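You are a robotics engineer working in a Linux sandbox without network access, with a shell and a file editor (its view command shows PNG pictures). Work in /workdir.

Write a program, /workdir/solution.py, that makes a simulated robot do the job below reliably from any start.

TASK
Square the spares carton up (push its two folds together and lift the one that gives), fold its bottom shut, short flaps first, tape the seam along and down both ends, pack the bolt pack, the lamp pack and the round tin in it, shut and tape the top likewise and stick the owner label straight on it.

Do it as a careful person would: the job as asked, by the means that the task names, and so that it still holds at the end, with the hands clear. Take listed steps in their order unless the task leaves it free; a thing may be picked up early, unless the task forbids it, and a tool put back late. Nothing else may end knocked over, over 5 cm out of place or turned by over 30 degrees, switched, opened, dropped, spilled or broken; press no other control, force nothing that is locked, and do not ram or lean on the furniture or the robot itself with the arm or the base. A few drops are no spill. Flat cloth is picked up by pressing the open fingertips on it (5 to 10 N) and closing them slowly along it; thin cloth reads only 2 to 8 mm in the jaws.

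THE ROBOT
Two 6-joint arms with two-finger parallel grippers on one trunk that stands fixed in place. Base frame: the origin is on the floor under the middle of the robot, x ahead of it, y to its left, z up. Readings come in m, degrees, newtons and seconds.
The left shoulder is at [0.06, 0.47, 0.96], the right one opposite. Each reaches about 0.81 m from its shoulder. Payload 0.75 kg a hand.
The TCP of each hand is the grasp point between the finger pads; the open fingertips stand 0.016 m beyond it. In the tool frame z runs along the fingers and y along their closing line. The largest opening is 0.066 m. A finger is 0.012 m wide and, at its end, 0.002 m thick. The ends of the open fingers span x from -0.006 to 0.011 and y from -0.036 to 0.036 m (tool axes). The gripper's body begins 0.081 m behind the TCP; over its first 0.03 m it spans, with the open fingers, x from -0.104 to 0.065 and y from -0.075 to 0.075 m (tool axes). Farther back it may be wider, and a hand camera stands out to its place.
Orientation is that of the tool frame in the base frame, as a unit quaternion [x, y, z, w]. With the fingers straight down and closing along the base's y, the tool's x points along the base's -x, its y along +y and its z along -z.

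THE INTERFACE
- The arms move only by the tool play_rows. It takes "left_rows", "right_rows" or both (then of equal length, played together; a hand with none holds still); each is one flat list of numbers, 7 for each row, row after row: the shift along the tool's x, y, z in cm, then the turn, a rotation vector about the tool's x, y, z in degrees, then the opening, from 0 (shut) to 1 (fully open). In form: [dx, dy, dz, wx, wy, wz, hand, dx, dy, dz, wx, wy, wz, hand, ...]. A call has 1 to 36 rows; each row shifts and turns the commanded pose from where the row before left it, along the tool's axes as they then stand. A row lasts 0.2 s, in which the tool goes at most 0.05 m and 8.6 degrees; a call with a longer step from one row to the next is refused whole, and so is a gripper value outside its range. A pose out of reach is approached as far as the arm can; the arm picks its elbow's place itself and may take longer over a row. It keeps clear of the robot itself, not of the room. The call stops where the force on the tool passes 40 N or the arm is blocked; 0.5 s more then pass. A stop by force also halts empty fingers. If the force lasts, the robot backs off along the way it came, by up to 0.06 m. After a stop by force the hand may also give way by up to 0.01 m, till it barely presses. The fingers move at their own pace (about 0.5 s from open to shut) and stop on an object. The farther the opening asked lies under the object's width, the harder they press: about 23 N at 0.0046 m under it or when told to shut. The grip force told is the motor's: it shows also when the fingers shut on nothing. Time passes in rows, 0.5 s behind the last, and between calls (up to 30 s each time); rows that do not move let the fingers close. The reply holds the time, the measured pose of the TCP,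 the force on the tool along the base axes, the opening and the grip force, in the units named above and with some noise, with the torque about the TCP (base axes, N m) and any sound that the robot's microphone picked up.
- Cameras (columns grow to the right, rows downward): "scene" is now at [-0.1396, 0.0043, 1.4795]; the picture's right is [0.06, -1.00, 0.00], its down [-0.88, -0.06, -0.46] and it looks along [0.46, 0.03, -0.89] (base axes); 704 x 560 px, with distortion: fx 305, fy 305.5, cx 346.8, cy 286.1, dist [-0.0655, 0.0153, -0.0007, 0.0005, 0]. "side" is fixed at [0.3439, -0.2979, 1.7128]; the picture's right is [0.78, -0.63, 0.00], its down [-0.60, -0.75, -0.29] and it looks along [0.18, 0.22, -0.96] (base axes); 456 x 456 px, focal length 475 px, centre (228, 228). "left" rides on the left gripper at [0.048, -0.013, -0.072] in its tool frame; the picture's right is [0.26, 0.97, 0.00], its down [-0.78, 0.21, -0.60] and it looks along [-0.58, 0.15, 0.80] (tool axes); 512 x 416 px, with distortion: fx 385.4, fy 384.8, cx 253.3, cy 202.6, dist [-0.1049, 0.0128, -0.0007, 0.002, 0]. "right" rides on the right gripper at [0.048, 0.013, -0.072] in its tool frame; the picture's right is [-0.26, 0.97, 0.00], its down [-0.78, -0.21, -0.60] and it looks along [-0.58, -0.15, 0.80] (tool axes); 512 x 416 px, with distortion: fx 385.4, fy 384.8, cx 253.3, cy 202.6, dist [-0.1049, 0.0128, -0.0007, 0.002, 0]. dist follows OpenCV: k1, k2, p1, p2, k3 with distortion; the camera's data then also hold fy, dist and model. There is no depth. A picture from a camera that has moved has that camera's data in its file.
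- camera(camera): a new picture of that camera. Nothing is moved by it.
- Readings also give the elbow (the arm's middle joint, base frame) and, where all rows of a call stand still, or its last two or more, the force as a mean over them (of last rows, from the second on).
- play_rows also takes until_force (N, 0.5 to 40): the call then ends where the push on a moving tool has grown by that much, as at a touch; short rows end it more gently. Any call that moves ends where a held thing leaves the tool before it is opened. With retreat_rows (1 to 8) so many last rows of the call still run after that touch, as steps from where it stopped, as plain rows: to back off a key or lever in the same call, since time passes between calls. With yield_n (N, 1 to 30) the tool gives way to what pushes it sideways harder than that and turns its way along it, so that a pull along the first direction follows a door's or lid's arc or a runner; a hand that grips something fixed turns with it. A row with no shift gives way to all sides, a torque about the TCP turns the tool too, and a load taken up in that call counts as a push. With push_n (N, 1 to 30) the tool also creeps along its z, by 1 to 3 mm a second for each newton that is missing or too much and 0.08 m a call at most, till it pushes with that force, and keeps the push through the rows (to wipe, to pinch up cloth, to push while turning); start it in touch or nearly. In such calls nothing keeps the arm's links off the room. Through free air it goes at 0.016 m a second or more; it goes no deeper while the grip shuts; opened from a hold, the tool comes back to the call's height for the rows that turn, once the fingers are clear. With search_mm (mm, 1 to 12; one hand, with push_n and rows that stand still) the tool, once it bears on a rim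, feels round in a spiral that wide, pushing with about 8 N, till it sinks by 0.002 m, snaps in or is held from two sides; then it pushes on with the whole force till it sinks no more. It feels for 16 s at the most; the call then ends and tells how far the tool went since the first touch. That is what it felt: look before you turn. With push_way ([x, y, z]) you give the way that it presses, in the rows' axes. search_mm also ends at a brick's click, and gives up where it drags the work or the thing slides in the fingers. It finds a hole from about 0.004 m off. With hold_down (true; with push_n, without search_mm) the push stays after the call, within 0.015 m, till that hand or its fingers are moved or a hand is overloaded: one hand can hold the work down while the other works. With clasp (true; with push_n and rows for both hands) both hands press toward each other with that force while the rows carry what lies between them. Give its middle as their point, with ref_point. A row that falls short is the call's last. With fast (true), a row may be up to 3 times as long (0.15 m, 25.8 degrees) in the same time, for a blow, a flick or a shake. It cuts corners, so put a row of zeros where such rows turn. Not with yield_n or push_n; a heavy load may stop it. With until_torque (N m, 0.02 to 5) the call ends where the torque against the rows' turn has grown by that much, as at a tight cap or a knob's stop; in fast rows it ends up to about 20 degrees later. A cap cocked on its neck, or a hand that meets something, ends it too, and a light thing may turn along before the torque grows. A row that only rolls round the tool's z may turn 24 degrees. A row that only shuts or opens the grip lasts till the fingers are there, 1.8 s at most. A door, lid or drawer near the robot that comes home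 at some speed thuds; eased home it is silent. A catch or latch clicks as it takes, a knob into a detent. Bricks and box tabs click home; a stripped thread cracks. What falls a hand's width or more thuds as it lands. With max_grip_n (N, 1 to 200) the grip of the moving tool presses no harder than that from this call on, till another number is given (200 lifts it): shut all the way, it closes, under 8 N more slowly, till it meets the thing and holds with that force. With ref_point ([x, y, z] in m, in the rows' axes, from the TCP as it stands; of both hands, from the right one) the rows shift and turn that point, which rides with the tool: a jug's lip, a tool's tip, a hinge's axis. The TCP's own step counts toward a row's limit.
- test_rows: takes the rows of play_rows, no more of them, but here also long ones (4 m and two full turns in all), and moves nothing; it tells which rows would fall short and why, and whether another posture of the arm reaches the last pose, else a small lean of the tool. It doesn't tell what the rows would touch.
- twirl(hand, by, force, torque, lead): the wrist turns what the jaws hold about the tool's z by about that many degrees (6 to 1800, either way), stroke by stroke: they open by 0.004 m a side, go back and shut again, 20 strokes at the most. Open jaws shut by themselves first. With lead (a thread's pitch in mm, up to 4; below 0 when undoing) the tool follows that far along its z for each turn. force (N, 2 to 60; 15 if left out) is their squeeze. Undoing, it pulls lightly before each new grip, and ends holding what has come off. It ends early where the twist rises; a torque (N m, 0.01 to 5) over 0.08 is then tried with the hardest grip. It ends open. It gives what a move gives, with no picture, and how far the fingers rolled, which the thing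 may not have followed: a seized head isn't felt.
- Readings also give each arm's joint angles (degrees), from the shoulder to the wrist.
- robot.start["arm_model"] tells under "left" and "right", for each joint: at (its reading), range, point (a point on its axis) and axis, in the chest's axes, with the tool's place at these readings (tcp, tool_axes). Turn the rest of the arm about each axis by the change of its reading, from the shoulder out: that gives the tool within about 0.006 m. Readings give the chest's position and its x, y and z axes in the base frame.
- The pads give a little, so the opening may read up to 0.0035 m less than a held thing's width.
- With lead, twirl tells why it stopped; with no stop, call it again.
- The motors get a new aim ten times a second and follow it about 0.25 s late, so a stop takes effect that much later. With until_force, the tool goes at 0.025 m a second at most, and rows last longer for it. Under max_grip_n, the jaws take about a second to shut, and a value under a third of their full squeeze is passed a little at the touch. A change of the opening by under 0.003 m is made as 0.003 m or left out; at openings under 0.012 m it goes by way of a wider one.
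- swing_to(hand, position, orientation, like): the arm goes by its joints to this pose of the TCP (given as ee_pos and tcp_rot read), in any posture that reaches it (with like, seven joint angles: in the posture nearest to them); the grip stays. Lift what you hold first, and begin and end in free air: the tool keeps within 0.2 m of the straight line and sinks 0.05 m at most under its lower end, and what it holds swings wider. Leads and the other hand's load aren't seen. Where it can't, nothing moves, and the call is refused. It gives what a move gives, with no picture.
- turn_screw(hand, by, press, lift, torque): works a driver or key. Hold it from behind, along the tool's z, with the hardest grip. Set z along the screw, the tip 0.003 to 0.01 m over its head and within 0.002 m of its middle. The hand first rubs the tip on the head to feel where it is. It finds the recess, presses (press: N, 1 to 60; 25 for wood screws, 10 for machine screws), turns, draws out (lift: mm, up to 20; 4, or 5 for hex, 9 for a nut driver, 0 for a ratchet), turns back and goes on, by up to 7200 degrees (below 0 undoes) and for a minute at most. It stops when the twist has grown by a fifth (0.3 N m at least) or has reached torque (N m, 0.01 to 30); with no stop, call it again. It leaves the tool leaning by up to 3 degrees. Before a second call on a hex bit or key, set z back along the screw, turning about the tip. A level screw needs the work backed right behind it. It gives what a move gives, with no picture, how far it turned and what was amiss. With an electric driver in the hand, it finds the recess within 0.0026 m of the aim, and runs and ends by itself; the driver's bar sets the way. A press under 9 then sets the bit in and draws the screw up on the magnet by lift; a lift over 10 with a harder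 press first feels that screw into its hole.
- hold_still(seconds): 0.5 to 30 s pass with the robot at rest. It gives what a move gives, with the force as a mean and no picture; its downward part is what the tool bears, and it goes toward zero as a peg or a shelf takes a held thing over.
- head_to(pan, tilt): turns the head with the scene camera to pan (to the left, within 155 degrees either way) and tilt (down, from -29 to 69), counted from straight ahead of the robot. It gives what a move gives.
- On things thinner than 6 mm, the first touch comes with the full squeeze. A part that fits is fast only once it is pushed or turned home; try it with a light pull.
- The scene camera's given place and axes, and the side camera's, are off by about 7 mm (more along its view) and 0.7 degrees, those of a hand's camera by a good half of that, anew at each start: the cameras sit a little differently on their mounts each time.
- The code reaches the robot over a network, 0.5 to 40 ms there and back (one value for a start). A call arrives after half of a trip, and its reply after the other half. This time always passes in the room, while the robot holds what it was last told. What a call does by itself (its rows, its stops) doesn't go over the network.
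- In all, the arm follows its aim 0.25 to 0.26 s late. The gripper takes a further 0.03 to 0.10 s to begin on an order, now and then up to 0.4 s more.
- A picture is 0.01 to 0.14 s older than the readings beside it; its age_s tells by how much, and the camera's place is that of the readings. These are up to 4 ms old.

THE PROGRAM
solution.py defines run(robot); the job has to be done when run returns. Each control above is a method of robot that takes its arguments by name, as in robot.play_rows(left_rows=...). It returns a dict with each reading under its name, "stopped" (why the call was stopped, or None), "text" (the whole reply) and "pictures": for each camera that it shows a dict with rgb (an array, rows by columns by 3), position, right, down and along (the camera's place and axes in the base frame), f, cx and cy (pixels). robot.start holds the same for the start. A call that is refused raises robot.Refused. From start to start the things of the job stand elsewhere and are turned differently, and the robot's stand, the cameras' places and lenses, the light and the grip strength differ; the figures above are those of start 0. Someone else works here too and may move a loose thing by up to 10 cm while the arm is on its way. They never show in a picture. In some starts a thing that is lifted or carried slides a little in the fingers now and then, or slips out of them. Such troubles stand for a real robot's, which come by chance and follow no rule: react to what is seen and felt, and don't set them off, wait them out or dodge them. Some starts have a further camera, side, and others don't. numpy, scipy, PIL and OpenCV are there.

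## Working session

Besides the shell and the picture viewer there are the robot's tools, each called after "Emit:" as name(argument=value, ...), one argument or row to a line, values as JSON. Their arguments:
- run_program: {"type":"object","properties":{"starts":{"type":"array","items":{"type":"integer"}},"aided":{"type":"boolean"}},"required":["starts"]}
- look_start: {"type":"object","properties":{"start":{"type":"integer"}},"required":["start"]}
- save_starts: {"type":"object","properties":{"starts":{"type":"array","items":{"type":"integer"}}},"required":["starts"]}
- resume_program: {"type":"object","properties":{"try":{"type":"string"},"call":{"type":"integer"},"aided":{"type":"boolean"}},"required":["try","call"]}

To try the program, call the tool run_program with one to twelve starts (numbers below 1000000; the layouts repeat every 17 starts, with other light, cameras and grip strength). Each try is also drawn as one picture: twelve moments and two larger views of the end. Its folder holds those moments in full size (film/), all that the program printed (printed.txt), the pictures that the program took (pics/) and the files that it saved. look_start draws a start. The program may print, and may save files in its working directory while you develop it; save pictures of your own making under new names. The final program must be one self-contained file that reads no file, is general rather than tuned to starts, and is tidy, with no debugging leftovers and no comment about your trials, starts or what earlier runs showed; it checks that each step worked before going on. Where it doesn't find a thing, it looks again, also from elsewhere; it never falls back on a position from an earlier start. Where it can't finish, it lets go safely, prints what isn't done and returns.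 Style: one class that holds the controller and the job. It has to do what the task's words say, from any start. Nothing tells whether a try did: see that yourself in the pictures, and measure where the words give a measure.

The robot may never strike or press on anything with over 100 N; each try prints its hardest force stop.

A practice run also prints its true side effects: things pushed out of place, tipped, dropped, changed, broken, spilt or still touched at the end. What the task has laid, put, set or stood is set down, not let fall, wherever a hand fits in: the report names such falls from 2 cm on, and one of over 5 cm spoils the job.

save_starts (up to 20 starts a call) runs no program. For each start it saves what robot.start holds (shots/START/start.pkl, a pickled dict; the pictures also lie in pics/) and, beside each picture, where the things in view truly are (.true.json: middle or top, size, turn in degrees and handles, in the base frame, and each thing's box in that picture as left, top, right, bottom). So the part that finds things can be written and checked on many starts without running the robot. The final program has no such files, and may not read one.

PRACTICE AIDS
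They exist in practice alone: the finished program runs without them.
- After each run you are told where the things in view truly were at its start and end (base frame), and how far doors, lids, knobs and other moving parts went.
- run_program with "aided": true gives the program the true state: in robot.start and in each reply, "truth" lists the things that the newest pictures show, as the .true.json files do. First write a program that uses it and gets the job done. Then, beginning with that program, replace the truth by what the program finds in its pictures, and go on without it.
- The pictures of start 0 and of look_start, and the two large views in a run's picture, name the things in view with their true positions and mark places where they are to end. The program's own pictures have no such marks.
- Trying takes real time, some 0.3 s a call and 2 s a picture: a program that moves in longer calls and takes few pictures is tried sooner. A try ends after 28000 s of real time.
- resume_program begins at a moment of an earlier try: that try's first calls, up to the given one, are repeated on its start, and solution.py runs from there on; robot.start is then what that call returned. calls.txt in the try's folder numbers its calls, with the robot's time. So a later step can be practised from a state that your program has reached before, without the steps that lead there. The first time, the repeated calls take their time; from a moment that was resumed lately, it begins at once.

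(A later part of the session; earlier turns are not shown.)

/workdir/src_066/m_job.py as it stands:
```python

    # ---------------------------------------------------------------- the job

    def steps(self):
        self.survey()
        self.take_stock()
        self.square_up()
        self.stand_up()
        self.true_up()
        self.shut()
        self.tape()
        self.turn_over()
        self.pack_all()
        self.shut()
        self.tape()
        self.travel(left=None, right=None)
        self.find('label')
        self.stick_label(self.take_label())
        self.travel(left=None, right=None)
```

```bash
cd /workdir && cat src/h_square.py src/m_job.py
```

```text
    # ------------------------------------------------- squaring the carton up

    def on_table(self, spot, R, grip, toward, lift=0.0, push=(0, 0, 0)):
        """The waypoint with the fingertips on the table and their foremost low corner at a spot."""
        tips = np.vstack([finger[:4] for finger in finger_points(grip)]) @ R.T
        return way(spot - toward * (tips @ toward).max() + (lift - tips[:, 2].min()) * Z, R, grip, push)

    def stop_pose(self, fold, yaw, aside):
        """How the left hand can bear on the lower layer of the left fold: its axes, and where along the fold."""
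        Q, options, points = rz(yaw), [], hand_skin(0.0)
        for roll, lean, back in itertools.product(range(0, 360, 15), range(20, 36, 3), range(-10, 41, 10)):
            R = ry(-back) @ rx(-lean) @ rz(roll) @ frame(-Z, Y)
            edges = np.vstack([finger[:8] for finger in finger_points(0.0)]) @ R.T
            foremost = edges[edges[:, 1].argmin()]
            height = foremost[2] - edges[:, 2].min()
            if 0.0015 < height < 0.0044:
                beyond = (points @ R.T - foremost)[points[:, 2] < -0.02]
                more = 98 - np.degrees(np.arctan2(beyond[:, 2], -beyond[:, 1])).min()
                for along in (0.0, -0.012, -0.022, 0.012):
                    first = self.on_table(fold + Q @ [along, 0.008, 0], Q @ R, 0.0, -Q[:, 1])
                    last = self.on_table(aside + along * X, rx(-more) @ R, 0.0, -Y, 0.03)
                    middle = self.on_table(aside + along * X, R, 0.0, -Y)
                    ways = [moved(first, 0.09 * Z), first, middle, last, moved(middle, 0.07 * Y)]
                    cost = 0.1 * abs(along) + 1e-4 * more + 2 * abs(height - 0.003)
                    options.append((cost, ways, (ways, R, more, along)))
        return self.choose('left', options, [FURNITURE[1], *self.around('carton')])

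    def pusher_pose(self, fold, yaw, along):
        """How the right hand's two fingers can bear on the top edge of the right fold."""
        Q, options = rz(yaw), []
        for side, lean, grip, shift in itertools.product((1, -1), (6, 0), (0.046, 0.03), (0.0, 0.008, -0.008)):
            at = np.clip(along + shift, grip / 2 - 0.042, 0.042 - grip / 2)
            R = rx(lean) @ frame(-Z, x=-side * Y)
            cost = 3e-4 * (6 - lean) + 0.002 * (side < 0) + 0.15 * (0.046 - grip) + 0.3 * abs(at - along)
            options.append((cost, [self.on_table(fold + Q @ [at, -LONG - SHORT - 0.012, 0], Q @ R, grip, Q[:, 1])],
                            (R, grip, at)))
        return self.choose('right', options, self.around('carton'), 0.008)

    def feel_table(self, poses):
        """Sets the fingertips on the table and corrects the arms' height by what they read. Tells if they got there."""
        if self.move(speed=0.08, options=CAUTIOUS, **{hand: moved(w, 0.016 * Z) for hand, w in poses.items()}):
            return False
        self.settle(*poses)
        self.move(speed=0.02, **{hand: moved(w, -0.0025 * Z) for hand, w in poses.items()})
        if max(self.miss(hand)[2] for hand in poses) > 0.01:
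            return False
        for hand in poses:
            arm, (p, R) = self.arm[hand], self.pose(hand)
            high = p[2] + (np.vstack(finger_points(self.width(hand))) @ R[2]).min() - TABLE
            arm.shift, arm.mount = arm.shift - high * Z, arm.mount - high * np.eye(6)[2]
        self.move(speed=0.02, **{hand: moved(w, 0.003 * Z) for hand, w in poses.items()})
        return True

    def beside_folds(self, by=O):
        """The waypoints that set a hand beside each fold of the flat carton, and how the hands are to push."""
        fold = self.box.p + by + self.box.R @ [(LONG + SHORT) / 2, 0, 0]
        fold[2], yaw = TABLE, heading(self.box.R[:, 2])
        aside, Q = np.array([0.445, 0.05, TABLE]), rz(yaw)
        left, stop, more, along = self.stop_pose(fold, yaw, aside)
        pusher, grip, at = self.pusher_pose(fold, yaw, along)
        right = self.on_table(fold + Q @ [at, -LONG - SHORT - 0.012, 0], Q @ pusher, grip, Q[:, 1])
        return ({'left': left, 'right': [moved(right, 0.09 * Z), right]},
                (fold, yaw, aside), (stop, more, along), (pusher, grip, at))

    def hardest_push(self, w):
        """The force along the folds' line above which the right arm gives so far here that it counts as blocked."""
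        q = self.solve('right', w.p, w.R)
        lead = self.lead('right', q, 0, 18 * self.box.R[:, 0]) - self.lead('right', q, 0, O)
        return 18 * 0.062 / np.linalg.norm(fk('right', q + lead)[0] - fk('right', q)[0])

    def room_beside(self, by):
        """The room of the flat carton and the hands beside its folds, were it shifted so far; less if too far out."""
        bodies = self.around('carton')
        room = gap(np.vstack([skin(corners_of(part), 0.03) for part in panels(self.box)]) + by, bodies)
        if room < 0.006:
            return room - 0.01
        try:
            left, right = (ways[1] for ways in self.beside_folds(by)[0].values())
        except RuntimeError:
            return -0.05
        return min(room, 0.007 + 0.004 * (self.hardest_push(right) - 18),
                   *(gap(w.p + hand_skin(w.grip) @ w.R.T, bodies) for w in (left, right)))

    def make_room(self):
        """Drags the flat carton by its top until both hands have room beside its folds."""
        for _ in range(3):
            room, by = self.room_beside(O), O
            shifts = level_grid(0.39, 0.495, -0.1, 0.005, self.box.p[2], 0.015).reshape(-1, 3) - self.box.p
            for shift in sorted(shifts, key=np.linalg.norm):
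                if room < 0.007:
                    room, by = max((room, by), (self.room_beside(shift) - 0.004, shift), key=lambda place: place[0])
            self.note(f'room {self.room_beside(O):.4f} by {by} {room:.4f}', None)
            if not by.any():
                return
            tops = {}
            for hand in HANDS:
                spot = self.box.p + self.box.R @ [-0.14 * SIDE[hand], BOARD, 0]
                farther = max((O, by), key=lambda shift: np.linalg.norm(spot + shift - SHOULDER[hand]))
                upright = tip_way(spot + farther, frame(-Z, x=SHOULDER[hand] - spot), 0.04)
                tops[hand] = moved(self.eased(hand, moved(upright, 0.05 * Z)), -0.05 * Z - farther)
            self.travel(**{hand: [moved(w, 0.04 * Z)] for hand, w in tops.items()})
            drag = 2 * unit(by) - 5 * Z
            self.move(speed=0.04, **{hand: [w, way(w.p, w.R, push=-5 * Z), way(w.p + by, w.R, push=drag)]
                                     for hand, w in tops.items()})
            self.note('dragged')
            self.move(**{hand: [moved(w, by), moved(w, by + 0.05 * Z)] for hand, w in tops.items()})
            self.box.p += by
            self.travel(left=None, right=None)
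            self.find_carton()

    def push_folds(self, force, down):
        """Pushes the two folds together, lifts the right one and brings the walls upright."""
        goals, (fold, yaw, aside), (stop, more, along), (pusher, grip, at) = self.approach_carton(self.beside_folds)
        force = np.clip(self.hardest_push(goals['right'][1]), 17, force)
        sides = np.vstack(finger_points(grip)) @ pusher.T
        low, high = (rim[rim[:, 1].argmax()] * [0, 1, 1] for rim in (sides[:4], sides[4:8]))

        def hands(skew, push, shifted=0.0, leant=0.0, back=0.0, down=0.0):
            Q, spot = rz(yaw * (1 - shifted)), fold + shifted * (aside - fold) + back * Y
            left = self.on_table(spot + Q @ [along, 0.002 * sin(skew), 0], Q @ rx(-more * leant) @ stop, 0.0, -Q[:, 1],
                                 0.03 * leant + 0.003 * (down == 0), Q @ [0, -0.85 * push, -down])
            edge = [at, -LONG - SHORT * cos(skew) - 0.002 * sin(skew), 2 * BOARD + SHORT * sin(skew)]
            touch = low + unit(high - low) * np.interp(skew, (10, 40), (0.009, 0.012))
            return left, way(spot + Q @ (edge - touch), Q @ pusher, grip, Q @ [0, push, 0])

        def go(steps, speed):
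            left, right = zip(*steps)
            return self.move(left=list(left), right=list(right), speed=speed)

        def slipped():
            return np.linalg.norm(self.miss('right') - self.miss('left')) > 0.02

        def opens():
            go([hands(2, 0), hands(2, 0, down=down)] + [hands(2, f, down=down) for f in np.linspace(4, force, 5)], 0.02)
            self.note('pushed')
            if self.miss('left')[2] > 0.003 or slipped():
                return False
            go([hands(a, force, down=down) for a in (6, 10)], 0.015)
            self.note('gave')
            if slipped():
                return False
            go([hands(a, np.interp(a, (10, 16, 25, 40, 55), (force, 12, 8, 5, 3)), down=down)
                for a in range(13, 56, 3)], 0.06)
            self.note('55')
            self.box = lying(fold, yaw, 55)
            return self.locate_carton(self.look('scene'), skews=(2, 55)) and self.box.skew > 35

        if self.feel_table({hand: ways[1] for hand, ways in goals.items()}) and opens():
            go([hands(55, 2), hands(55, 2, 1), hands(60, 2, 1, 0.3)], 0.06)
            go([hands(a, 2, 1, min(1.0, (a - 50) / 30)) for a in range(65, 91, 5)], 0.07)
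            self.note('square')
            go([hands(a, 1, 1, np.clip((a - 50) / 30, 0, 1), 0.07 * min(1.0, (90 - a) / 50))
                for a in range(85, 29, -5)], 0.07)
            self.box = lying(aside + 0.07 * Y, 0.0, 28.0)
        self.move(left=[self.shifted('left', by) for by in (O, O, [0, 0.005, 0.1])],
                  right=[self.shifted('right', by) for by in (O, [0, -0.015, 0.025], [0, -0.02, 0.1])])

    def square_up(self):
        for force, down in ((18, 4), (19, 7), (21, 9), (22, 10)):
            self.make_room()
            self.push_folds(force, down)
            self.find_carton(skews=(2, 15, 28, 40))
            if self.box.skew > 15:
                return
            self.box.skew = 2.0
            self.travel(left=None, right=None)
            self.find_carton()
        raise RuntimeError('the carton does not open')

    def flap_grip(self, box, k, fold, slant, side, grip=None, depth=0.03):
        """The waypoint that holds upper flap k by its edge, the hand slanted in the flap's plane."""
        w = flap(box, k, fold)
        R = frame(w.along * sin(slant) - w.reach * cos(slant), y=side * w.face)
        return tip_way(w.hinge + w.reach * (FLAP - depth), R, grip)

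    def standing_up(self):
        """The waypoints that take the lying tube by its upper bottom flap and stand it on end, bottom up."""
        box = carton(self.box.p, self.box.R @ rx(180), 180 - self.box.skew)
        hinge = wall(box, 3).hinge
        offset = box.R[:, 0] * ((box.p - hinge) @ box.R[:, 0] - 0.01)
        hinge, yaw = hinge + offset, heading(-box.R[:, 2])
        goal = np.array([self.depth + 0.055, -0.05, TABLE + FLAP + HIGH + 0.001])
        options = []
        for side, slant, bend in itertools.product((1, -1), (22, 30, 38), (35, 42, 50)):
            hold = moved(self.flap_grip(box, 3, -bend, slant, side, JAW, 0.036), offset)
            under = moved(hold, -min(0.038, hold.p[2] - TABLE - 0.05) * Z)

            def carried(to, tilt):
                turn = ry(tilt) @ rz(-yaw)
                return way(to + turn @ (hold.p - hinge), turn @ hold.R)

            ways = [moved(under, 0.045 * box.R[:, 2] + 0.06 * Z), moved(under, 0.045 * box.R[:, 2]), under, hold,
                    carried(hinge + 0.1 * Z, 10)]
            ways += [carried(goal + [x, 0, z], 90 - bend)
                     for x, z in ((-0.12, 0.06), (-0.02, 0.04), (-0.015, 0.014), (0, 0))]
            options.append((1e-4 * (slant - 22) + 3e-4 * (bend - 35), ways, ways))
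        return [{'right': self.choose('right', options, [FURNITURE[1], *self.around('carton')])}]

    def stand_up(self):
        self.travel(left=None, right=None)
        for _ in range(3):
            self.find_carton(skews=(15, 28, 40))
            ways = self.approach_carton(self.standing_up)[0]['right']
            self.move(right=ways[1], speed=0.1)
            self.settle('right')
            self.move(right=ways[2:4], speed=0.06)
            self.note('scooped')
            self.jaws(right=0.0)
            self.note('pinched')
            if self.width('right') > 0.0015:
                break
            self.move(right=ways[3::-1], speed=0.08)
        else:
            raise RuntimeError("the lying carton's flap cannot be taken")
        self.move(right=ways[4:6], speed=0.1)
        self.note('hangs')
        self.move(right=ways[6:], speed=0.06)
        self.note('stands')
        self.jaws(right=0.04)
        self.move(right=moved(ways[-1], -0.06 * ways[-1].R[:, 2]))
        self.box = carton([self.depth, -0.04, TABLE + FLAP + HIGH / 2], rz(90), 145)
        self.find_carton(skews=(125, 135, 145, 155))

    # ---------------------------------------------------------------- the job

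    def stand_clear(self):
        """Puts what the hands hold back where it was taken, lets go of all else and parks the arms."""
        for hand, arm in self.arm.items():
            if len(arm.held) or np.abs(arm.q - PARKED).max() > 5:
                self.move(**{hand: self.shifted(hand, O)})
                if not len(arm.held):
                    self.release(hand)
                    continue
                self.move(speed=0.08, **{hand: self.eased(hand, self.shifted(hand, 0.1 * Z))})
                if arm.load[0] == GUN_MASS:
                    self.put_gun_back()
                else:
                    self.travel(**{hand: arm.back[:1]})
                    self.move(speed=0.05, **{hand: arm.back})
                    self.release(hand)
        self.travel(left=None, right=None)

    def work(self):
        """Does the steps of the job in their order; where one fails, lets go and tells what is not done."""
        steps = [('looking the table over', self.survey, self.take_stock),
                 ('squaring the carton up', self.square_up, self.stand_up, self.true_up),
                 ('folding the bottom shut', self.shut), ('taping the bottom', self.tape),
                 ('packing', self.turn_over, self.pack_all),
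                 ('folding the top shut', self.shut), ('taping the top', self.tape), ('labelling', self.label)]
        for k, (_, *parts) in enumerate(steps):
            try:
                for part in parts:
                    part()
            except Exception as trouble:
                self.note(traceback.format_exc()[-1500:], None)
                print(f'Stopped, as {trouble}. Not done:', ', '.join(step[0] for step in steps[k:]))
                return self.give_up()

    def give_up(self):
        try:
            self.stand_clear()
        except Exception as trouble:
            print(f'The hands are not clear, as {trouble}.')
```

```bash
cd /workdir && cat src/d_motion.py src/g_find.py
```

```text
class Packer:
    """The controller of both arms, and the job."""

    def __init__(self, robot):
        self.robot = robot
        self.reply = robot.start
        self.head = None
        self.box = None
        self.edge = 0.19
        self.depth = None
        self.gun_grip = None
        self.things = {}
        self.sounds = ''
        self.arm = {}
        for hand in HANDS:
            arm = self.arm[hand] = SimpleNamespace(
                offset=np.zeros(6), shift=np.zeros(3), mount=np.zeros(6), slip=np.zeros(6), push=np.zeros(3),
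                load=(0.0, np.zeros(3)), held=np.zeros((0, 3)), nose=np.zeros(3), back=None, grip=self.width(hand),
                command=self.reading(hand))
            arm.q = self.joints(hand)

    # -------------------------------------------------------------- the arms

    def reading(self, hand):
        return (np.array(self.reply[hand + '_ee_pos']),
                Rotation.from_quat(self.reply[hand + '_tcp_rot']).as_matrix())

    def width(self, hand):
        return float(self.reply[hand + '_gripper_width'])

    def force(self, hand):
        return np.array(self.reply[hand + '_force'])

    def read_joints(self, hand):
        """The joint readings, sharpened by the finer reading of the TCP."""
        q = np.delete(np.array(self.reply[hand + '_joint angles'], float), 2)
        p, _, points, axes = chain(hand, q)
        J = np.radians(np.cross(axes, p - points).T)
        return q + J.T @ np.linalg.solve(J @ J.T + 4e-6 * np.eye(3), self.reading(hand)[0] - p)

    def joints(self, hand):
        return self.read_joints(hand) + self.arm[hand].offset

    def placed(self, hand, q):
        p, R = fk(hand, q)
        return p + self.arm[hand].shift, R

    def pose(self, hand):
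        """Where the tool truly is."""
        return self.placed(hand, self.joints(hand))

    def aim(self, hand):
        """Where the tool was last sent."""
        return self.placed(hand, self.arm[hand].q)

    def miss(self, hand):
        return self.pose(hand)[0] - self.aim(hand)[0]

    def solve(self, hand, p, R, near=None):
        return ik(hand, p - self.arm[hand].shift, R, near)

    def lead(self, hand, q, slip, push):
        """How far the command must lead the joints against friction, weight and a wanted push."""
        p, R, points, axes = chain(hand, q)
        mass, centre = self.arm[hand].load

        def torque(at, force):
            return (np.cross(at - points, force) * axes).sum(1)

        own = (torque((points[1] + points[2]) / 2, -7.85 * Z) * [1, 1, 0, 0, 0, 0]
               + torque((points[2] + points[3]) / 2, -7.36 * Z) * [1, 1, 1, 0, 0, 0]
               + torque(points[3] + R @ [-0.015, 0, 0.09], -7.36 * Z))
        carried = torque(p + R @ centre, -9.81 * mass * Z)
        return (slip * (FRICTION + LOAD_FRICTION * np.abs(own + carried)) - DROOP * own
                + np.degrees((torque(p + R @ self.arm[hand].nose, push) - carried) / STIFFNESS))

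    def rows_for(self, paths):
        """The rows for lists of (joints, opening, push) of equal length, and the step that each row belongs to."""
        rows, steps = {hand: [] for hand in paths}, []
        for k, states in enumerate(zip(*paths.values())):
            moves = {}
            for hand, (q, grip, push) in zip(paths, states):
                arm = self.arm[hand]
                arm.slip, arm.q, arm.push = np.clip(arm.slip + (q - arm.q) / 0.15, -1, 1), q, push
                (p0, R0), arm.command = arm.command, fk(hand, q - arm.offset + self.lead(hand, q, arm.slip, push))
                moves[hand] = (R0, arm.command[0] - p0, turn_of(R0.T @ arm.command[1]), np.clip(grip / JAW, 0, 1))
            parts = 1 + int(max(max(np.linalg.norm(d) / 0.049, np.linalg.norm(w) / 8.5)
                                for _, d, w, _ in moves.values()))
            steps += [k] * parts
            for hand, (R0, d, w, opening) in moves.items():
                rows[hand] += [[*((R0 @ turned(w * i / parts)).T @ d * 100 / parts), *(w / parts), opening]
                               for i in range(parts)]
        return rows, steps

    def play(self, paths, **options):
        """Plays lists of (joints, opening, push), one list a hand. Returns why it stopped, or None.

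        A flap that gives way in the jaws counts with the robot as a lost thing; the hands go on after such a stop."""
        count, self.sounds = max(len(path) for path in paths.values()), ''
        paths = {hand: path + path[-1:] * (count - len(path)) for hand, path in paths.items()}
        for _ in range(6):
            rows, steps = self.rows_for(paths)
            for part in np.array_split(np.arange(len(steps)), -(-len(steps) // 36)):
                self.reply = self.robot.play_rows(
                    **{hand + '_rows': [float(v) for i in part for v in rows[hand][i]] for hand in paths}, **options)
                self.sounds += ' '.join(re.findall('heard: (.*)', self.reply['text']))
                short = re.search(r'out of reach.*?row (\d+)', self.reply['text'])
                stopped = self.reply['stopped'] or (short and 'a pose was out of reach')
                if stopped:
                    break
            row = re.search(r'stopped in row (\d+)', self.reply['text']) or short
            last = part[min(int(row[1]), len(part)) - 1 if row else -1]
            for hand in paths:
                self.arm[hand].grip = rows[hand][last][6] * JAW
            if stopped:
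                self.take_over(paths, HANDS if self.reply['stopped'] else paths)
            if 'left the tool' not in str(stopped):
                break
            for hand in paths:
                if len(self.arm[hand].held):
                    self.reply = self.robot.hold_still(seconds=1.0)
                    if self.width(hand) < 0.012:
                        self.unload(hand)
                        raise RuntimeError(f'the {hand} hand lost what it held')
            paths = {hand: path[steps[last]:] for hand, path in paths.items()}
        return stopped

    def take_over(self, moving, halted):
        """Starts afresh from the measured poses, as the robot does after a stop; a resting hand presses again."""
        for hand in halted:
            arm = self.arm[hand]
            arm.command = self.reading(hand)
            if hand in moving:
                arm.q, arm.slip, arm.push = self.joints(hand), np.zeros(6), np.zeros(3)
        for hand in set(halted) - set(moving):
            arm = self.arm[hand]
            rows, _ = self.rows_for({hand: [(arm.q, arm.grip, arm.push)]})
            self.reply = self.robot.play_rows(**{hand + '_rows': np.ravel(rows[hand]).tolist()})

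    def swing_to(self, hand, q):
        """Goes to a posture by the robot's own way. Returns why it stopped, or None."""
        arm = self.arm[hand]
        aim = q - arm.offset + self.lead(hand, q, arm.slip, O)
        p, R = fk(hand, aim)
        self.reply = self.robot.swing_to(hand=hand, position=p.tolist(), like=np.insert(aim, 2, 0).tolist(),
                                         orientation=Rotation.from_matrix(R).as_quat().tolist())
        arm.q, arm.command = q, (p, R)
        self.note('swung')
        if self.reply['stopped']:
            self.take_over([hand], HANDS)
        return self.reply['stopped']

    def traverse(self, hand, path):
        """Plays one hand's path; where a nearly straight wrist leaves the way open, it goes by its joints."""
        skipped = []
        for straight, steps in itertools.groupby(path, lambda step: abs(step[0][4]) < 13):
            steps = list(steps)
            if straight:
                skipped = steps
                continue
            try:
                stopped = skipped and self.swing_to(hand, steps[0][0])
            except self.robot.Refused:
                stopped = self.play({hand: skipped})
            stopped = stopped or self.play({hand: steps})
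            if stopped:
                return stopped
        return None

    def plan(self, goals, speed, spin, start=None):
        """Joint paths along straight lines through the waypoints, the hands in step; None if out of reach."""
        state, paths = {}, {hand: [] for hand in goals}
        for hand in goals:
            arm = self.arm[hand]
            q = arm.q if start is None else start[hand]
            state[hand] = (q, way(*self.placed(hand, q), arm.grip, arm.push))
        for k in range(max(len(ways) for ways in goals.values())):
            legs = {}
            for hand, ways in goals.items():
                a, b = state[hand][1], ways[min(k, len(ways) - 1)]
                legs[hand] = (a, b, turn_of(a.R.T @ b.R))
            count = max(1, int(np.ceil(5 * max(max(np.linalg.norm(b.p - a.p) / speed, np.linalg.norm(w) / spin)
                                               for a, b, w in legs.values()) - 1e-6)))
            for hand, (a, b, w) in legs.items():
                q, grip = state[hand][0], a.grip if b.grip is None else b.grip
                for t in np.arange(1, count + 1) / count:
                    before, q = q, self.solve(hand, a.p + t * (b.p - a.p), a.R @ turned(t * w), q)
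                    if margin(q) < 0 or np.abs(q - before).max() > 50:
                        return None
                    paths[hand].append((q, grip, a.push + t * (b.push - a.push)))
                state[hand] = (q, way(b.p, b.R, grip, b.push))
        return paths

    def move(self, speed=0.15, spin=35.0, options=None, **goals):
        """Moves one hand or both through waypoints. Returns why it stopped, or None."""
        goals = {hand: ways if isinstance(ways, list) else [ways] for hand, ways in goals.items()}
        paths = self.plan(goals, speed, spin)
        if paths is None:
            raise RuntimeError('a pose is out of reach of the ' + ' or '.join(goals) + ' arm')
        return self.play(paths, **(options or {}))

    def swing(self, **goals):
        """Moves by the joints to postures, given as (joints, opening)."""
        return self.play({hand: self.sweep(hand, self.arm[hand].q, q, self.arm[hand].grip if grip is None else grip)
                          for hand, (q, grip) in goals.items()})

    def trim(self, *hands, gain=0.7):
        """In free air: learns from the miss how the robot's command differs from the one kept here."""
        for hand in hands:
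            arm = self.arm[hand]
            (p, R), (p0, R0) = fk(hand, self.read_joints(hand)), fk(hand, arm.q - arm.offset)
            arm.command = (arm.command[0] + gain * (p - p0), turned(gain * turn_of(R @ R0.T)) @ arm.command[1])

    def settle(self, *hands, within=0.0012, tries=3):
        """In free air: corrects the hands until they are where they were sent."""
        for _ in range(tries):
            paths = {}
            for hand in hands:
                arm = self.arm[hand]
                if within < np.linalg.norm(self.miss(hand)) < 0.025:
                    self.trim(hand)
                    paths[hand] = [(arm.q, arm.grip, arm.push)]
                    arm.q = self.joints(hand)
            if not paths:
                return
            self.play(paths)

    def jaws(self, force=None, **openings):
        """Opens or shuts the jaws where they are."""
        options = {} if force is None else {'max_grip_n': force}
        return self.play({hand: [(self.arm[hand].q, grip, self.arm[hand].push)] * 2
                          for hand, grip in openings.items()}, **options)

    def shifted(self, hand, by, grip=None):
        p, R = self.aim(hand)
        return way(p + by, R, grip)

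    def unload(self, hand):
        arm = self.arm[hand]
        arm.load, arm.held, arm.nose = (0.0, np.zeros(3)), np.zeros((0, 3)), np.zeros(3)


    # ------------------------------------------------------ finding the things

    def sight(self, view, colours, *but):
        """A view, where it shows the colours, and where neither the arms nor other things than those named are.

        The table's wooden edge has the carton's colour, so a search for brown stays behind it."""
        others = silhouette(view, [corners_of(part) for part in self.around(*but)], 1)
        front = self.edge if 'brown' in colours else 0.19
        top, inner = (outline_mask(view, block((x, 0.98), (-0.62, 0.62), (TABLE,))) for x in (front, front + 0.008))
        return view, coloured(view, colours) * top, view.free * (1 - others) * inner

    def find_edge(self):
        """Notes how far out the table's front edge is."""
        view = self.look('scene')
        brown = coloured(view, {'brown': 1.0})
        for x in np.arange(0.19, 0.36, 0.002):
            line = project(view, [[x, y, TABLE] for y in np.outer((1, -1), np.linspace(0.28, 0.55, 28)).ravel()])
            if sample(brown, line).mean() > 0.4:
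                self.edge = x + 0.003

    def locate(self, name, view):
        """Looks for a thing in a view and notes its place. Tells whether it was there."""
        looks, old = KINDS[name], self.things.get(name, way((0.45, 0, 0), I))
        own = ('label', 'feeder') if name == 'label' else (name,)
        yaw = heading(old.R[:, 0])
        glare = {'brown': 1.0} if 'orange' in looks.colours and view.camera != 'scene' else {}
        sight, model = self.sight(view, {**looks.colours, **glare}, *own), placing(looks.parts, TABLE + looks.height)
        x, quality = match([sight], model, [*old.p[:2], yaw], [(turn,) for turn in looks.turns], (0.02, 0.02, 8))
        inside = silhouette(view, model(x)) * sight[2] > 0
        vivid = {colour: 1.0 for colour in looks.colours if colour != 'white'} or looks.colours
        self.note(f'  {name} by {view.camera}: {(x * [1000, 1000, 1]).round(1)} q {quality:.2f} c {coloured(view, vivid)[inside].sum() / max(1, inside.sum()):.2f}', None)
        if quality < 0.42 or coloured(view, vivid)[inside].sum() <= 0.06 * inside.sum():
            return False
        yaw += wrap(x[2] - yaw, 360 if name == 'gun' else 180) * (name != 'round tin')
        self.things.update(dict.fromkeys(own, way((*x[:2], TABLE + looks.height), rz(yaw))))
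        return True

    def locate_carton(self, view, turns=(0,), skews=()):
        """Looks for the carton in a view and notes its place, and its corner angle if some are given to try."""
        box = self.box
        x, quality = match([self.sight(view, {'brown': 1.0}, 'carton', 'leaflet', 'label', 'feeder', *GOODS)],
                           lambda x: [corners_of(part) for part in panels(rested(box, x))],
                           [*box.p[:2], 0, box.skew, 0, 0, 0, 0],
                           [(turn, skew, 0, 0, 0, 0) for turn in turns for skew in skews or (box.skew,)],
                           (0.02, 0.02, 6, 6 if skews else 0.3, *[0.3 + 3 * box.R[2, 2]] * 4))
        self.note(f'  carton by {view.camera}: {show(rested(box, x[:4]))} q {quality:.2f}', None)
        if quality > 0.5:
            self.box = rested(box, x[:4])
        return quality > 0.5

    def views(self, hands):
        """One new view after another: by the head, by the head with these hands out of the way, and by the hands."""
        yield self.look('scene')
        if hands:
            self.travel(**dict.fromkeys(hands))
        yield self.look('scene')
        for hand in hands:
            for q in SURVEY[[8, 6, 3]]:
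                bodies = [*FURNITURE, *self.around(), *self.other_arm(hand)]
                if self.room(hand, q, JAW, bodies) > 0.02:
                    self.traverse(hand, self.route(hand, q, JAW, bodies))
                    yield self.look(hand)
            self.travel(**{hand: None})

    def find(self, *names, hands=HANDS):
        missing = list(names)
        for view in self.views(hands):
            missing = [name for name in missing if not self.locate(name, view)]
            if not missing:
                return
        raise RuntimeError('the ' + ' and the '.join(missing) + ' cannot be found')

    def find_carton(self, turns=(-10, 0, 10), skews=(), hands=HANDS):
        if not any(self.locate_carton(view, turns, skews) for view in self.views(hands)):
            raise RuntimeError('the carton is not seen as it should be')
        self.note('seen')

    def take_stock(self):
        """Finds the flat carton and all else on the table, and chooses how far out to work."""
        self.box = lying(np.array([0.45, 0.2, TABLE]), 0, 2)
        self.find_edge()
        self.find_carton(range(-30, 31, 6))
        self.find(*KINDS)
        self.depth = float(np.clip(self.things['leaflet'].p[0] - 0.25, 0.42, 0.45))

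    def approach(self, hand, name, plan, camera=None):
        """Takes a hand to the first of the waypoints that a plan gives for a thing, and looks from there.

        Returns the plan, fitted to the thing's place as seen from close by; if the thing was moved, a new plan."""
        for _ in range(5):
            (ways, *rest), old = plan(), self.things[name]
            self.travel(**{hand: ways})
            self.settle(hand)
            if not self.locate(name, self.look(camera or hand)):
                self.find(name, hands=(hand,))
            new = self.things[name]
            if alike(old, new):
                Q = new.R @ old.R.T
                return [way(new.p + Q @ (w.p - old.p), Q @ w.R, w.grip) for w in ways], *rest
        raise RuntimeError(f'the {name} does not stay where it is seen')

    def grasp(self, hand, name, plan, width, force):
        """Lowers the open hand round a thing as planned and grips it; where that fails, looks for it again."""
        for _ in range(4):
            ways, *rest = self.approach(hand, name, plan)
            seen = self.things[name]
            if not self.move(speed=0.06, options=CAUTIOUS, **{hand: ways[:2]}):
                self.locate(name, self.look(hand))
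                if alike(seen, self.things[name]):
                    self.things[name] = seen
                    self.jaws(force, **{hand: 0.0})
                    self.note('gripped')
                    if abs(self.width(hand) - width) < 0.008:
                        return ways, *rest
            self.release(hand)
            self.travel(**{hand: None})
            self.find(name, hands=(hand,))
        raise RuntimeError(f'the {name} cannot be taken')

    def approach_carton(self, plan):
        """Takes the hands to the first waypoints of a plan, and plans anew if the carton was moved meanwhile."""
        old, (goals, *rest) = self.box, plan()
        self.travel(**goals)
        self.locate_carton(self.look('scene'), range(-30, 31, 10))
        new, self.box = self.box, old
        if not alike(old, new):
            self.travel(left=None, right=None)
            self.find_carton(range(-40, 41, 8))
            goals, *rest = plan()
            self.travel(**goals)
        return goals, *rest

    def inspect(self, hand, target, eyes):
        """A view of a spot from the first of the places to which the hand's camera can well be taken."""
        options = []
        for (k, eye), turn in itertools.product(enumerate(eyes), range(0, 360, 20)):
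            w = moved(looking(hand, eye, target, rz(turn) @ X), 0, JAW)
            options.append((1e-3 * k, [w], [w]))
        self.travel(**{hand: self.choose(hand, options, [*FURNITURE, *self.around(), *self.other_arm(hand)], 0.03)})
        return self.look(hand)
```

```bash
cd /workdir && cat src/f_plan.py src/k_pack.py src/l_label.py
```

```text
    # --------------------------------------------------------- keeping clear

    def links(self, hand, q):
        """Points along the forearm and the upper arm."""
        points = chain(hand, q)[2] + self.arm[hand].shift
        return np.vstack([np.linspace(points[3], points[2], 10), np.linspace(points[2], points[1], 8)[:5]])

    def room(self, hand, q, opening, bodies):
        """How far the arm in this posture, with what it holds, stays from the bodies."""
        p, R = self.placed(hand, q)
        points = p + np.vstack([hand_skin(opening), self.arm[hand].held]) @ R.T
        return min(gap(points, bodies), gap(self.links(hand, q), bodies) - 0.04)

    def other_arm(self, hand):
        other = HANDS[hand == 'left']
        arm = self.arm[other]
        p, R = self.placed(other, arm.q)
        shapes = [*finger_points(arm.grip), *HAND_BLOCKS] + [arm.held] * (len(arm.held) > 0)
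        bodies = [body(p + R @ (c.min(0) + c.max(0)) / 2, R, np.ptp(c, axis=0)) for c in shapes]
        joints = chain(other, arm.q)[2]
        return bodies + [body((a + b) / 2, frame(b - a, y=rz(SIDE[other] * arm.q[0]) @ Y), (0.08, 0.08, 0.36))
                         for a, b in ((joints[1], joints[2]), (joints[2], joints[3]))]

    def around(self, *but):
        """All that stands on the table, but for the things named."""
        bodies = [body(thing.p + thing.R @ part.p, thing.R @ part.R, part.size) for name, thing in self.things.items()
                  if name not in but for part in (KINDS[name].solids if name in KINDS else [FEEDER])]
        return bodies if 'carton' in but or self.box is None else bodies + panels(self.box)

    def eased(self, hand, w):
        """The waypoint, leant about the fingertips toward the shoulder as far as the arm's reach demands."""
        tip = w.p + TIP * w.R[:, 2]
        axis = unit(np.cross(w.R[:, 2], tip - SHOULDER[hand]))
        for lean in range(0, 60, 2):
            R = turned(lean * axis) @ w.R
            if np.linalg.norm(tip - (TIP + HAND) * R[:, 2] - SHOULDER[hand]) < 0.595:
                break
        return tip_way(tip, R, w.grip, w.push)

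    def follow(self, hand, ways, spare=5):
        """The postures in which the arm can go straight through all the waypoints, or None."""
        first = self.solve(hand, ways[0].p, ways[0].R)
        for q in () if first is None else sorted((first, flipped(first)), key=lambda q: abs(q[3]) - 60 * (q[4] > 0)):
            postures, fine = [], True
            for a, b in zip(ways[:1] + ways, ways):
                turn = turn_of(a.R.T @ b.R)
                count = 1 + int(max(np.linalg.norm(b.p - a.p) / 0.03, np.linalg.norm(turn) / 10))
                for t in np.arange(1, count + 1) / count:
                    if fine:
                        before, q = q, self.solve(hand, a.p + t * (b.p - a.p), a.R @ turned(t * turn), q)
                        fine = margin(q) > spare and abs(q[4]) > 13 and np.abs(q - before).max() < 45
                postures.append(q)
            if fine:
                return postures
        return None

    def choose(self, hand, options, bodies, enough=0.015):
        """Of (cost, waypoints, value) options: the value of the cheapest one in reach with enough room."""
        best = (-np.inf, None)
        for cost, ways, value in sorted(options, key=lambda option: option[0]):
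            score = enough - cost
            if score <= best[0]:
                break
            postures = self.follow(hand, ways)
            for q, w in zip(postures or (), ways):
                if score > best[0]:
                    score = min(score, self.room(hand, q, w.grip or 0.0, bodies) - cost)
            if postures and score > best[0]:
                best = (score, value, cost)
        if best[1] is None:
            raise RuntimeError(f'the {hand} arm does not reach the work')
        self.note(f'chose {hand} room {best[0] + best[2]:.4f} cost {best[2]:.4f}', None)
        return best[1]

    def sweep(self, hand, q0, q1, grip):
        """A path that moves all joints evenly, but for the wrist's rolls, which rest while it straightens."""
        if q0[4] * q1[4] < 0 and np.abs(q1 - q0)[[3, 5]].max() > 1:
            a, b = (q0 + (q1 - q0) * np.clip((q0[4] - bend) / (q0[4] - q1[4]), 0, 1)
                    for bend in np.sign(q0[4]) * np.array([14, -14]))
            a[[3, 5]] = b[[3, 5]] = (a + b)[[3, 5]] / 2
            return self.sweep(hand, q0, a, grip) + self.sweep(hand, a, b, grip) + self.sweep(hand, b, q1, grip)
        poses = [fk(hand, q0 + t * (q1 - q0)) for t in np.linspace(0, 1, 9)]
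        count = 1 + int(8 * max(max(np.linalg.norm(b[0] - a[0]) / 0.04, np.linalg.norm(turn_of(a[1].T @ b[1])) / 8)
                                for a, b in zip(poses, poses[1:])))
        count = max(count, int(np.abs(q1 - q0).max() / 12))
        return [(q0 + (q1 - q0) * k / count, grip, np.zeros(3)) for k in range(1, count + 1)]

    def route(self, hand, goal, grip, bodies):
        """A path through free air to a posture, on which a load's weight does not turn it in the jaws."""
        start, (mass, centre) = self.arm[hand].q, self.arm[hand].load
        ends = [(self.placed(hand, q)[0], self.room(hand, q, grip, bodies) - 0.003) for q in (start, goal)]

        def clear(q, growth):
            need = min(room + growth * np.linalg.norm(self.placed(hand, q)[0] - p) for p, room in ends)
            return self.room(hand, q, grip, bodies) >= min(need, 0.025 + 0.03 * growth)

        def raised(q, by):
            p, R = self.placed(hand, q)
            return self.solve(hand, p + by * (Z + 0.3 * unit((SHOULDER[hand] - p) * [1, 1, 0])), R, q)

        detours = [[]]
        for by in (0.05, 0.1, 0.16, 0.24):
            detours += [[raised(goal, by)], [raised(start, by)], [raised(start, by), raised(goal, by)]]
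        detours += [[PARKED], [STRETCHED]] + [[raised(start, by), PARKED, raised(goal, by)] for by in (0.05, 0.1, 0.16)]
        chance = np.random.default_rng(0)
        detours += [[q + chance.normal(0, 18, 6) for q in (start, goal)] for _ in range(150)]
        for growth, bearable, count in ((0.25, 0.13, 50), (0, 0.13, None), (0, 0.17, None), (0, 0.3, None)):
            for detour in detours[:count]:
                if all(margin(q) > 0 for q in detour):
                    stops = [start, *detour, goal]
                    path = [step for a, b in zip(stops, stops[1:]) for step in self.sweep(hand, a, b, grip)]
                    postures = [start] + [step[0] for step in path]
                    postures += [(a + b) / 2 for a, b in zip(postures, postures[1:])]
                    if (all(9.81 * mass * abs(np.cross(centre, fk(hand, q)[1][2])[1]) < bearable for q in postures)
                            and all(clear(q, growth) for q in postures)):
                        return path
        raise RuntimeError(f'the {hand} arm finds no free way')

    def release(self, hand):
        """Opens a hand where it is and lifts it clear."""
        self.unload(hand)
        self.jaws(200, **{hand: min(JAW, self.width(hand) + 0.03)})
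        self.move(**{hand: self.eased(hand, self.shifted(hand, 0.09 * Z))})

    def travel(self, but=(), **goals):
        """Takes the hands through free air to the first of the waypoints ahead of them; for None, parks them."""
        starts, paths = {hand: self.arm[hand].q for hand in goals}, {}
        try:
            for hand, ways in goals.items():
                postures = [PARKED] if ways is None else self.follow(hand, ways) or self.follow(hand, ways, 0)
                if postures is None:
                    raise RuntimeError(f'a pose is out of reach of the {hand} arm')
                q, grip = postures[0], self.arm[hand].grip if ways is None or ways[0].grip is None else ways[0].grip
                paths[hand] = self.route(hand, q, grip, [*FURNITURE, *self.around(*but), *self.other_arm(hand)])
                self.arm[hand].q = q
            apart = len(paths) == 2 and all(abs(q[4]) >= 13 for path in paths.values() for q, _, _ in path)
            for k in range(max(map(len, paths.values())) if apart else 0):
                (q, grip, _), (self.arm['right'].q, _, _) = (paths[h][min(k, len(paths[h]) - 1)] for h in HANDS)
                apart = apart and self.room('left', q, grip, self.other_arm('left')) > 0.01
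        finally:
            for hand, q in starts.items():
                self.arm[hand].q = q
        if self.play(paths) if apart else any(self.traverse(hand, path) for hand, path in paths.items()):
            raise RuntimeError('an arm was stopped on its way')
        self.trim(*paths, gain=0.4)

    # ------------------------------------------------ turning over and packing

    def clasp(self, box, k, spot, tilt, force, off=0.0, twist=0.0):
        """The waypoint of an open hand with its fingertips on long wall k and its camera toward the wall's middle."""
        w = wall(box, k)
        toward = -np.sign(spot[2]) * box.R @ ry(twist) @ Z
        R = frame(toward * sin(tilt) - w.out * cos(tilt), x=toward)
        off += BOARD / 2 - min(x * R[:, 0] @ w.out for x in (-0.002, 0.009))
        return tip_way(w.p + box.R @ spot + off * w.out, R, JAW, -force * w.out + 0.06 * force * Z)

    def rolled(self, roll, lift):
        """The carton, shut at one end, rolled so far from standing on its flaps and so high over the table."""
        box = carton(np.zeros(3), rz(175) @ ry(-roll), 90, [[90] * 4, [0] * 4])
        corners = np.vstack([corners_of(part) for part in panels(box)])
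        box.p = np.array([self.depth - 0.01, -0.05, 0]) - (corners.min(0) + corners.max(0)) / 2
        box.p[2] = TABLE + lift - corners[:, 2].min()
        return box

    def turn_over(self, force=8.0):
        """Clasps the carton between the fingertips and rolls it onto its end, and then onto its bottom."""
        first, second = np.array([0.03, 0, 0.01]), np.array([0.03, 0, -0.033])
        box, side, done = self.box, self.rolled(90, -0.002), self.rolled(180, -0.002)
        steps = [[(box, first, 16, 0, 0.02)], [(box, first, 10, 0), (box, first, 10, force)],
                 [(carton(box.p + 0.02 * Z, box.R), first, 10, force)]
                 + [(self.rolled(roll, 0.02), first, 10 - roll / 9, force) for roll in range(0, 91, 15)],
                 [(side, first, 0, force), (side, first, 0, 0), (side, first, 0, 0, 0.015)],
                 [(side, first, 0, 0, 0.015, 90), (side, second, 0, 0, 0.015)],
                 [(side, second, 0, 0), (side, second, 0, force)],
                 [(self.rolled(roll, 0.02), second, roll / 8 - 11.25, force) for roll in range(90, 181, 15)],
                 [(done, second, 11, force), (done, second, 11, 0), (done, second, 20, 0, 0.012)],
                 [(self.rolled(180, 0.06), second, 35, 0, 0.03)]]
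        ways = [{hand: [self.clasp(stage, k, *rest) for stage, *rest in step] for hand, k in zip(HANDS, (3, 1))}
                for step in steps]
        self.travel(**{hand: [w for step in ways for w in step[hand]] for hand in HANDS})
        self.settle(*HANDS, within=0.003)
        for step, speed in zip(ways[1:], (0.03, 0.08, 0.04, 0.1, 0.03, 0.08, 0.04, 0.1)):
            self.move(speed=speed, spin=400 * speed, **step)
            self.note('roll')
        self.box = carton(done.p + 0.002 * Z, done.R @ ry(180), 90, done.flaps[::-1])
        self.find_carton()

    def taking(self, hand, name, grip):
        """The waypoints that reach one of the goods on the table and lift it."""
        thing, options = self.things[name], []
        for turn, swivel in itertools.product(range(0, 360, 30 if name == 'round tin' else 180), range(-22, 23, 2)):
            Q = thing.R @ rz(turn + swivel)
            hold = way(thing.p + Q @ grip.p, Q @ grip.R, JAW)
            ways = [moved(hold, 0.06 * Z), hold, moved(hold, 0.08 * Z)]
            options.append((0.002 * (1 + Q[0, 0]) + 5e-4 * abs(swivel), ways, [ways]))
        return self.choose(hand, options, [FURNITURE[1], *self.around(name)])

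    def put_in(self, name):
        """Takes a thing gently by its sides and sets it down in the carton, the hand leant so that it fits in.

        Tells whether it is then seen there."""
        size, lowered, set_down = GOODS[name]
        hand, tin = HANDS[int(self.things[name].p[1] < 0)], name == 'round tin'
        grip = tip_way([0.0 if tin else 0.04 - size[0] / 2, 0, size[2] / 2 - 0.014],
                       ry(33) @ frame(-Z, x=-X) if tin else ry(27) @ frame(-Z, x=X))
        taken, = self.grasp(hand, name, lambda: self.taking(hand, name, grip), size[1] - 0.001, 10)
        arm = self.arm[hand]
        arm.held, arm.load = (skin(slab(*size)) - grip.p) @ grip.R, (0.05, O)
        arm.back = [moved(taken[2], 0, 0.0), moved(taken[1], 0, 0.0)]
        del self.things[name]
        self.move(speed=0.08, **{hand: arm.back[0]})
        self.note('lifted', ['scene', hand])

        def lowering():
            Q = self.box.R @ rz(0 if tin else 90)
            floor = self.box.p + self.box.R @ [0, 0 if tin else -0.035, size[2] - 0.014 - (LOW - BOARD) / 2]
            return {hand: [tip_way(floor + self.box.R @ [along, 0, height], Q @ grip.R) for along, height in (
                (0.0, 0.2), (lowered, 0.13), (lowered, 0.007), (set_down, 0.004), (set_down, -0.001))]}, Q

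        goals, Q = self.approach_carton(lowering)
        ways = goals[hand]
        self.settle(hand)
        self.note('over', ['scene', hand])
        self.move(speed=0.08, **{hand: ways[1]})
        self.move(speed=0.08, options=CAUTIOUS, **{hand: ways[2]})
        self.note('down')
        if self.pose(hand)[0][2] > ways[2].p[2] + 0.025:
            raise RuntimeError(f'the {name} does not go down into the carton')
        self.move(speed=0.03, **{hand: ways[3:]})
        self.note('set')
        self.unload(hand)
        self.jaws(200, **{hand: size[1] + 0.006})
        self.move(speed=0.1, **{hand: [moved(ways[3], 0.026 * Z), moved(ways[2], 0.043 * Z)]})
        close = self.look(hand)
        self.move(speed=0.1, **{hand: ways[1::-1]})
        self.travel(**{hand: None})
        top = ways[-1].p + (level_grid(*np.outer(size[:2], (-0.35, 0.35)).ravel(), size[2] / 2, 0.005) - grip.p) @ Q.T
        self.note(f'  inside {[round(showing(view, KINDS[name].colours, top), 2) for view in (close, self.look("scene"))]}', None)
        return max(showing(view, KINDS[name].colours, top) for view in (close, self.look('scene'))) > 0.2

    def pack(self, name):
        """Turns the open carton across the table if it stands otherwise, and puts one of the goods in."""
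        for _ in range(3):
            if np.linalg.norm(self.box.p[:2] - (0.415, 0.005)) > 0.025 or abs(heading(self.box.R[:, 0]) - 90) > 8:
                self.turn_carton(0.415, 0.005, 90)
                self.let_go(*HANDS)
                self.travel(left=None, right=None)
                self.find_carton()
            self.find(name)
            try:
                done = self.put_in(name)
            except RuntimeError:
                self.stand_clear()
                done = False
            self.find_carton()
            if done:
                return
        raise RuntimeError(f'the {name} does not get into the carton')

    def pack_all(self):
        for name in GOODS:
            self.pack(name)

    # ------------------------------------------------------------- labelling

    def on_label(self, along, across, height):
        """A spot by its place from the middle of where the label belongs: lengthwise, beside the seam."""
        return self.box.p + self.box.R @ [along, 0.042 + across, (HIGH + BOARD) / 2 + height]

    def laying(self, side):
        """The waypoints that bring the hanging label's free end onto the carton and lower the rest about it."""
        return [way(self.on_label(0.1125 * cos(slope) - 0.057, 0, 0.1125 * sin(slope) + lift),
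                    self.box.R @ rz(180) @ ry(tilt) @ frame(X, y=side * Z), 0.0)
                for slope, tilt, lift in ((37, 25, 0.03), (37, 25, 0), (28, 24, 0), (19, 24, 0), (10, 24, 0))]

    def peeling(self):
        """The waypoints that pinch the label where it stands out from the feeder and peel it off; which way round."""
        label, options = self.things['label'], []
        for side in (1, -1):
            R = label.R @ ry(25) @ frame(X, y=side * Z)
            hold = tip_way(label.p + label.R @ [-0.041, 0, -0.002], R, 0.03)
            ways = [moved(hold, -0.035 * R[:, 2] - 0.008 * Z), hold, moved(hold, label.R @ [-0.03, 0, 0.075], 0.0),
                    moved(hold, label.R @ [-0.03, 0, 0.13], 0.0)]
            options.append((0.0, ways + self.laying(side), (ways + self.laying(side), side)))
        return self.choose('left', options, [*FURNITURE, *self.around('label', 'feeder', 'carton')])

    def take_label(self):
        """Peels the label off and brings it over the carton. Returns which way round the hand holds it."""
        for _ in range(3):
            self.find('label')
            ways, side = self.approach('left', 'label', self.peeling, 'scene')
            label = self.things['label']
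            if self.move(left=ways[:2], speed=0.05, options=CAUTIOUS):
                self.move(left=ways[0], speed=0.05)
            else:
                self.jaws(left=0.0)
                self.move(left=ways[2:4], speed=0.05)
                self.move(left=self.laying(side)[0], speed=0.12)
                left_over = label.p + level_grid(-0.04, 0.04, -0.025, 0.025, 0.0, 0.005) @ label.R.T
                self.note(f"  on the feeder {showing(self.look('scene'), {'white': 1.0}, left_over):.2f}", None)
                if showing(self.look('scene'), {'white': 1.0}, left_over) < 0.3:
                    del self.things['label']
                    return side
            self.travel(left=None)
        raise RuntimeError('the label does not come off its feeder')

    def dab(self, along, across, height=0.0, force=0.0):
        """The waypoint of the right hand's two fingertips on the label."""
        R = self.box.R @ rx(-24) @ frame(-Z, x=Y)
        return tip_way(self.on_label(along, across, height) - 0.009 * R[:, 0], R, 0.03, -force * Z)

    def stick_label(self, side):
        ways = self.laying(side)
        self.settle('left')
        self.move(left=ways[1], speed=0.03)
        self.note('touch')
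        self.move(left=ways[2:], speed=0.03)
        self.note('laid')
        self.travel(right=[self.dab(-0.03, 0, 0.03)])
        self.move(right=[self.dab(-0.03, 0), self.dab(-0.03, 0, force=10)], speed=0.04)
        self.note('pressed')
        self.move(left=self.shifted('left', 0, 0.012))
        self.note('open')
        self.move(left=[self.shifted('left', self.box.R @ by) for by in ([0.03, 0, 0], [0.05, 0, 0.03])], speed=0.03)
        self.note('off')
        self.travel(left=None)
        self.move(speed=0.06, right=[self.dab(-0.03, 0, 0.008)] + [
            self.dab(along, across, height, force)
            for across, along in itertools.product((0, 0.022, -0.022), (-0.03, -0.015, 0.015, 0.032))
            for height, force in ((0.008, 0), (0, 6), (0, 12), (0, 12), (0, 12), (0.008, 0), (0.008, 0))])
        self.move(right=self.shifted('right', 0.05 * Z))

    def label(self):
        self.travel(left=None, right=None)
        self.stick_label(self.take_label())
        self.travel(left=None, right=None)
        self.find_carton()
        spot, seam, view = self.on_label(0, 0, 0), heading(self.box.R[:, 0]), self.look('scene')
        within = outline_mask(view, corners_of(body(self.box.p, self.box.R, (LONG + 0.02, SHORT + 0.02, HIGH + 0.02))))
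        x, quality = match([(view, coloured(view, {'white': 1.0}), within)], placing(KINDS['label'].parts, spot[2]),
                           [*spot[:2], seam], [(seam + turn,) for turn in range(-30, 31, 10)], (0.02, 0.02, 8))
        self.note(f'  label {((x[:2] - spot[:2]) @ self.box.R[:2, :2] * 1000).round(1)} turn {wrap(x[2] - seam, 180):.1f} q {quality:.2f}', None)
        if quality < 0.5 or abs(wrap(x[2] - seam, 180)) > 5:
            raise RuntimeError('the label is not seen to lie straight on the carton')
```

```bash
cd /workdir && cat mk mkfinal dev/w.py dev/r.py dev/x.py dev/all.sh dev/g.sh; ls dev; ls -d *start* 2>/dev/null | tail -3; ls
```

```text
#!/bin/bash
cd /workdir; cat dev/dog.py src/[a-y]*.py dev/truth.py dev/dev.py "$@" > solution.py; python3 -m py_compile solution.py; grep -n "^ *while " solution.py; true
#!/bin/bash
cd /workdir; cat src/[a-y]*.py | grep -v '^ *self\.note(' > final.py
printf '\n\ndef run(robot):\n    Packer(robot).work()\n' >> final.py
python3 - <<'P'
import re
s=open('final.py').read()
s=re.sub(r'\n+(class |def |# -{5})',r'\n\n\n\1',s)
s=re.sub(r'(\n# -{5}.*)\n+',r'\1\n\n',s)
s=re.sub(r'\n{4,}','\n\n\n',s)
open('final.py','w').write(s)
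P
python3 -m py_compile final.py && cp final.py solution.py; wc -l final.py; grep -n "self.note\|traceback\|show(" final.py; awk 'length>120' final.py
WATCH = ['round tin', 'lamp pack', 'bolt pack', 'owner label']
def main(b):
    b.work()
    b.see('end', ['scene'])
QUIET = True
RESUME=('088_start219', 97)
def main(b):
    arcs = b.folding_short()[0]
    b.settle(*HANDS, within=0.003)
    ways = {hand: [way(w.p - 0.004 * X, w.R, w.grip, w.push) for w in arc] for hand, arc in arcs.items()}
    for k in range(1, 8):
        b.move(speed=0.06, **{hand: w[k] for hand, w in ways.items()})
        b.see(f'k{k}', ['scene'])
#!/bin/bash
cd /workdir; ./mk dev/wf.py; rm -f /tmp/f[0-9]*.txt
for s in "$@"; do echo $s; done | timeout 1500 xargs -P 2 -I{} sh -c 'OMP_NUM_THREADS=1 python3 dev/fake.py q {} > /tmp/f{}.txt 2>&1'
for s in "$@"; do echo "$s: $(grep -E "Stopped|^[A-Za-z]*Error|least|robot time" /tmp/f$s.txt | sed 's/.*Stopped/Stopped/' | tr '\n' ' ' | cut -c1-420)"; done
#!/bin/bash
# gun log
sed -n "/${2:-gripped}/,\$p" /workdir/runs/$1*/printed.txt | grep -v "^ *$\|q 0.[7-9].* c \|^chose" | sed -E 's/ L\[[^R]*R\[/ R[/; s/\| C.*//; s/pitch,twist//; s/ M \[[^,]*,[^,]*,/ M[/' | tr '\n' '~' | sed -E 's/~ +roller/ ro/g; s/~/\n/g; s/  +/ /g; s/, / /g' | cut -c1-170
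all.sh
ba.py
ba2.py
ba3.py
ba4.py
base.py
cam.py
dev.py
dog.py
e1.py
e10.py
e11.py
e12.py
e13.py
e14.py
e15.py
e16.py
e17.py
e18.py
e19.py
e2.py
e20.py
e21.py
e22.py
e23.py
e24.py
e25.py
e26.py
e27.py
e28.py
e29.py
e3.py
e30.py
e31.py
e32.py
e33.py
e34.py
e35.py
e36.py
e4.py
e5.py
e6.py
e7.py
e8.py
e9.py
ed.py
ends.py
fake.py
fg.py
fr.py
fr2.py
g.sh
kin.py
lib.py
lib2.py
loc.py
m.py
maps.py
off.py
p.sh
pick.py
q1.py
r.py
rooms.py
sc.py
t.py
t.sh
tp.sh
truth.py
verbose.py
w.py
wf.py
wy.py
x.py
start0
__pycache__
dev
fallback_085.py
final.py
final_v1.py
mk
mkfinal
pics
runs
shots
solution.py
src
src_066
src_070
src_before_perception
start0
v
```

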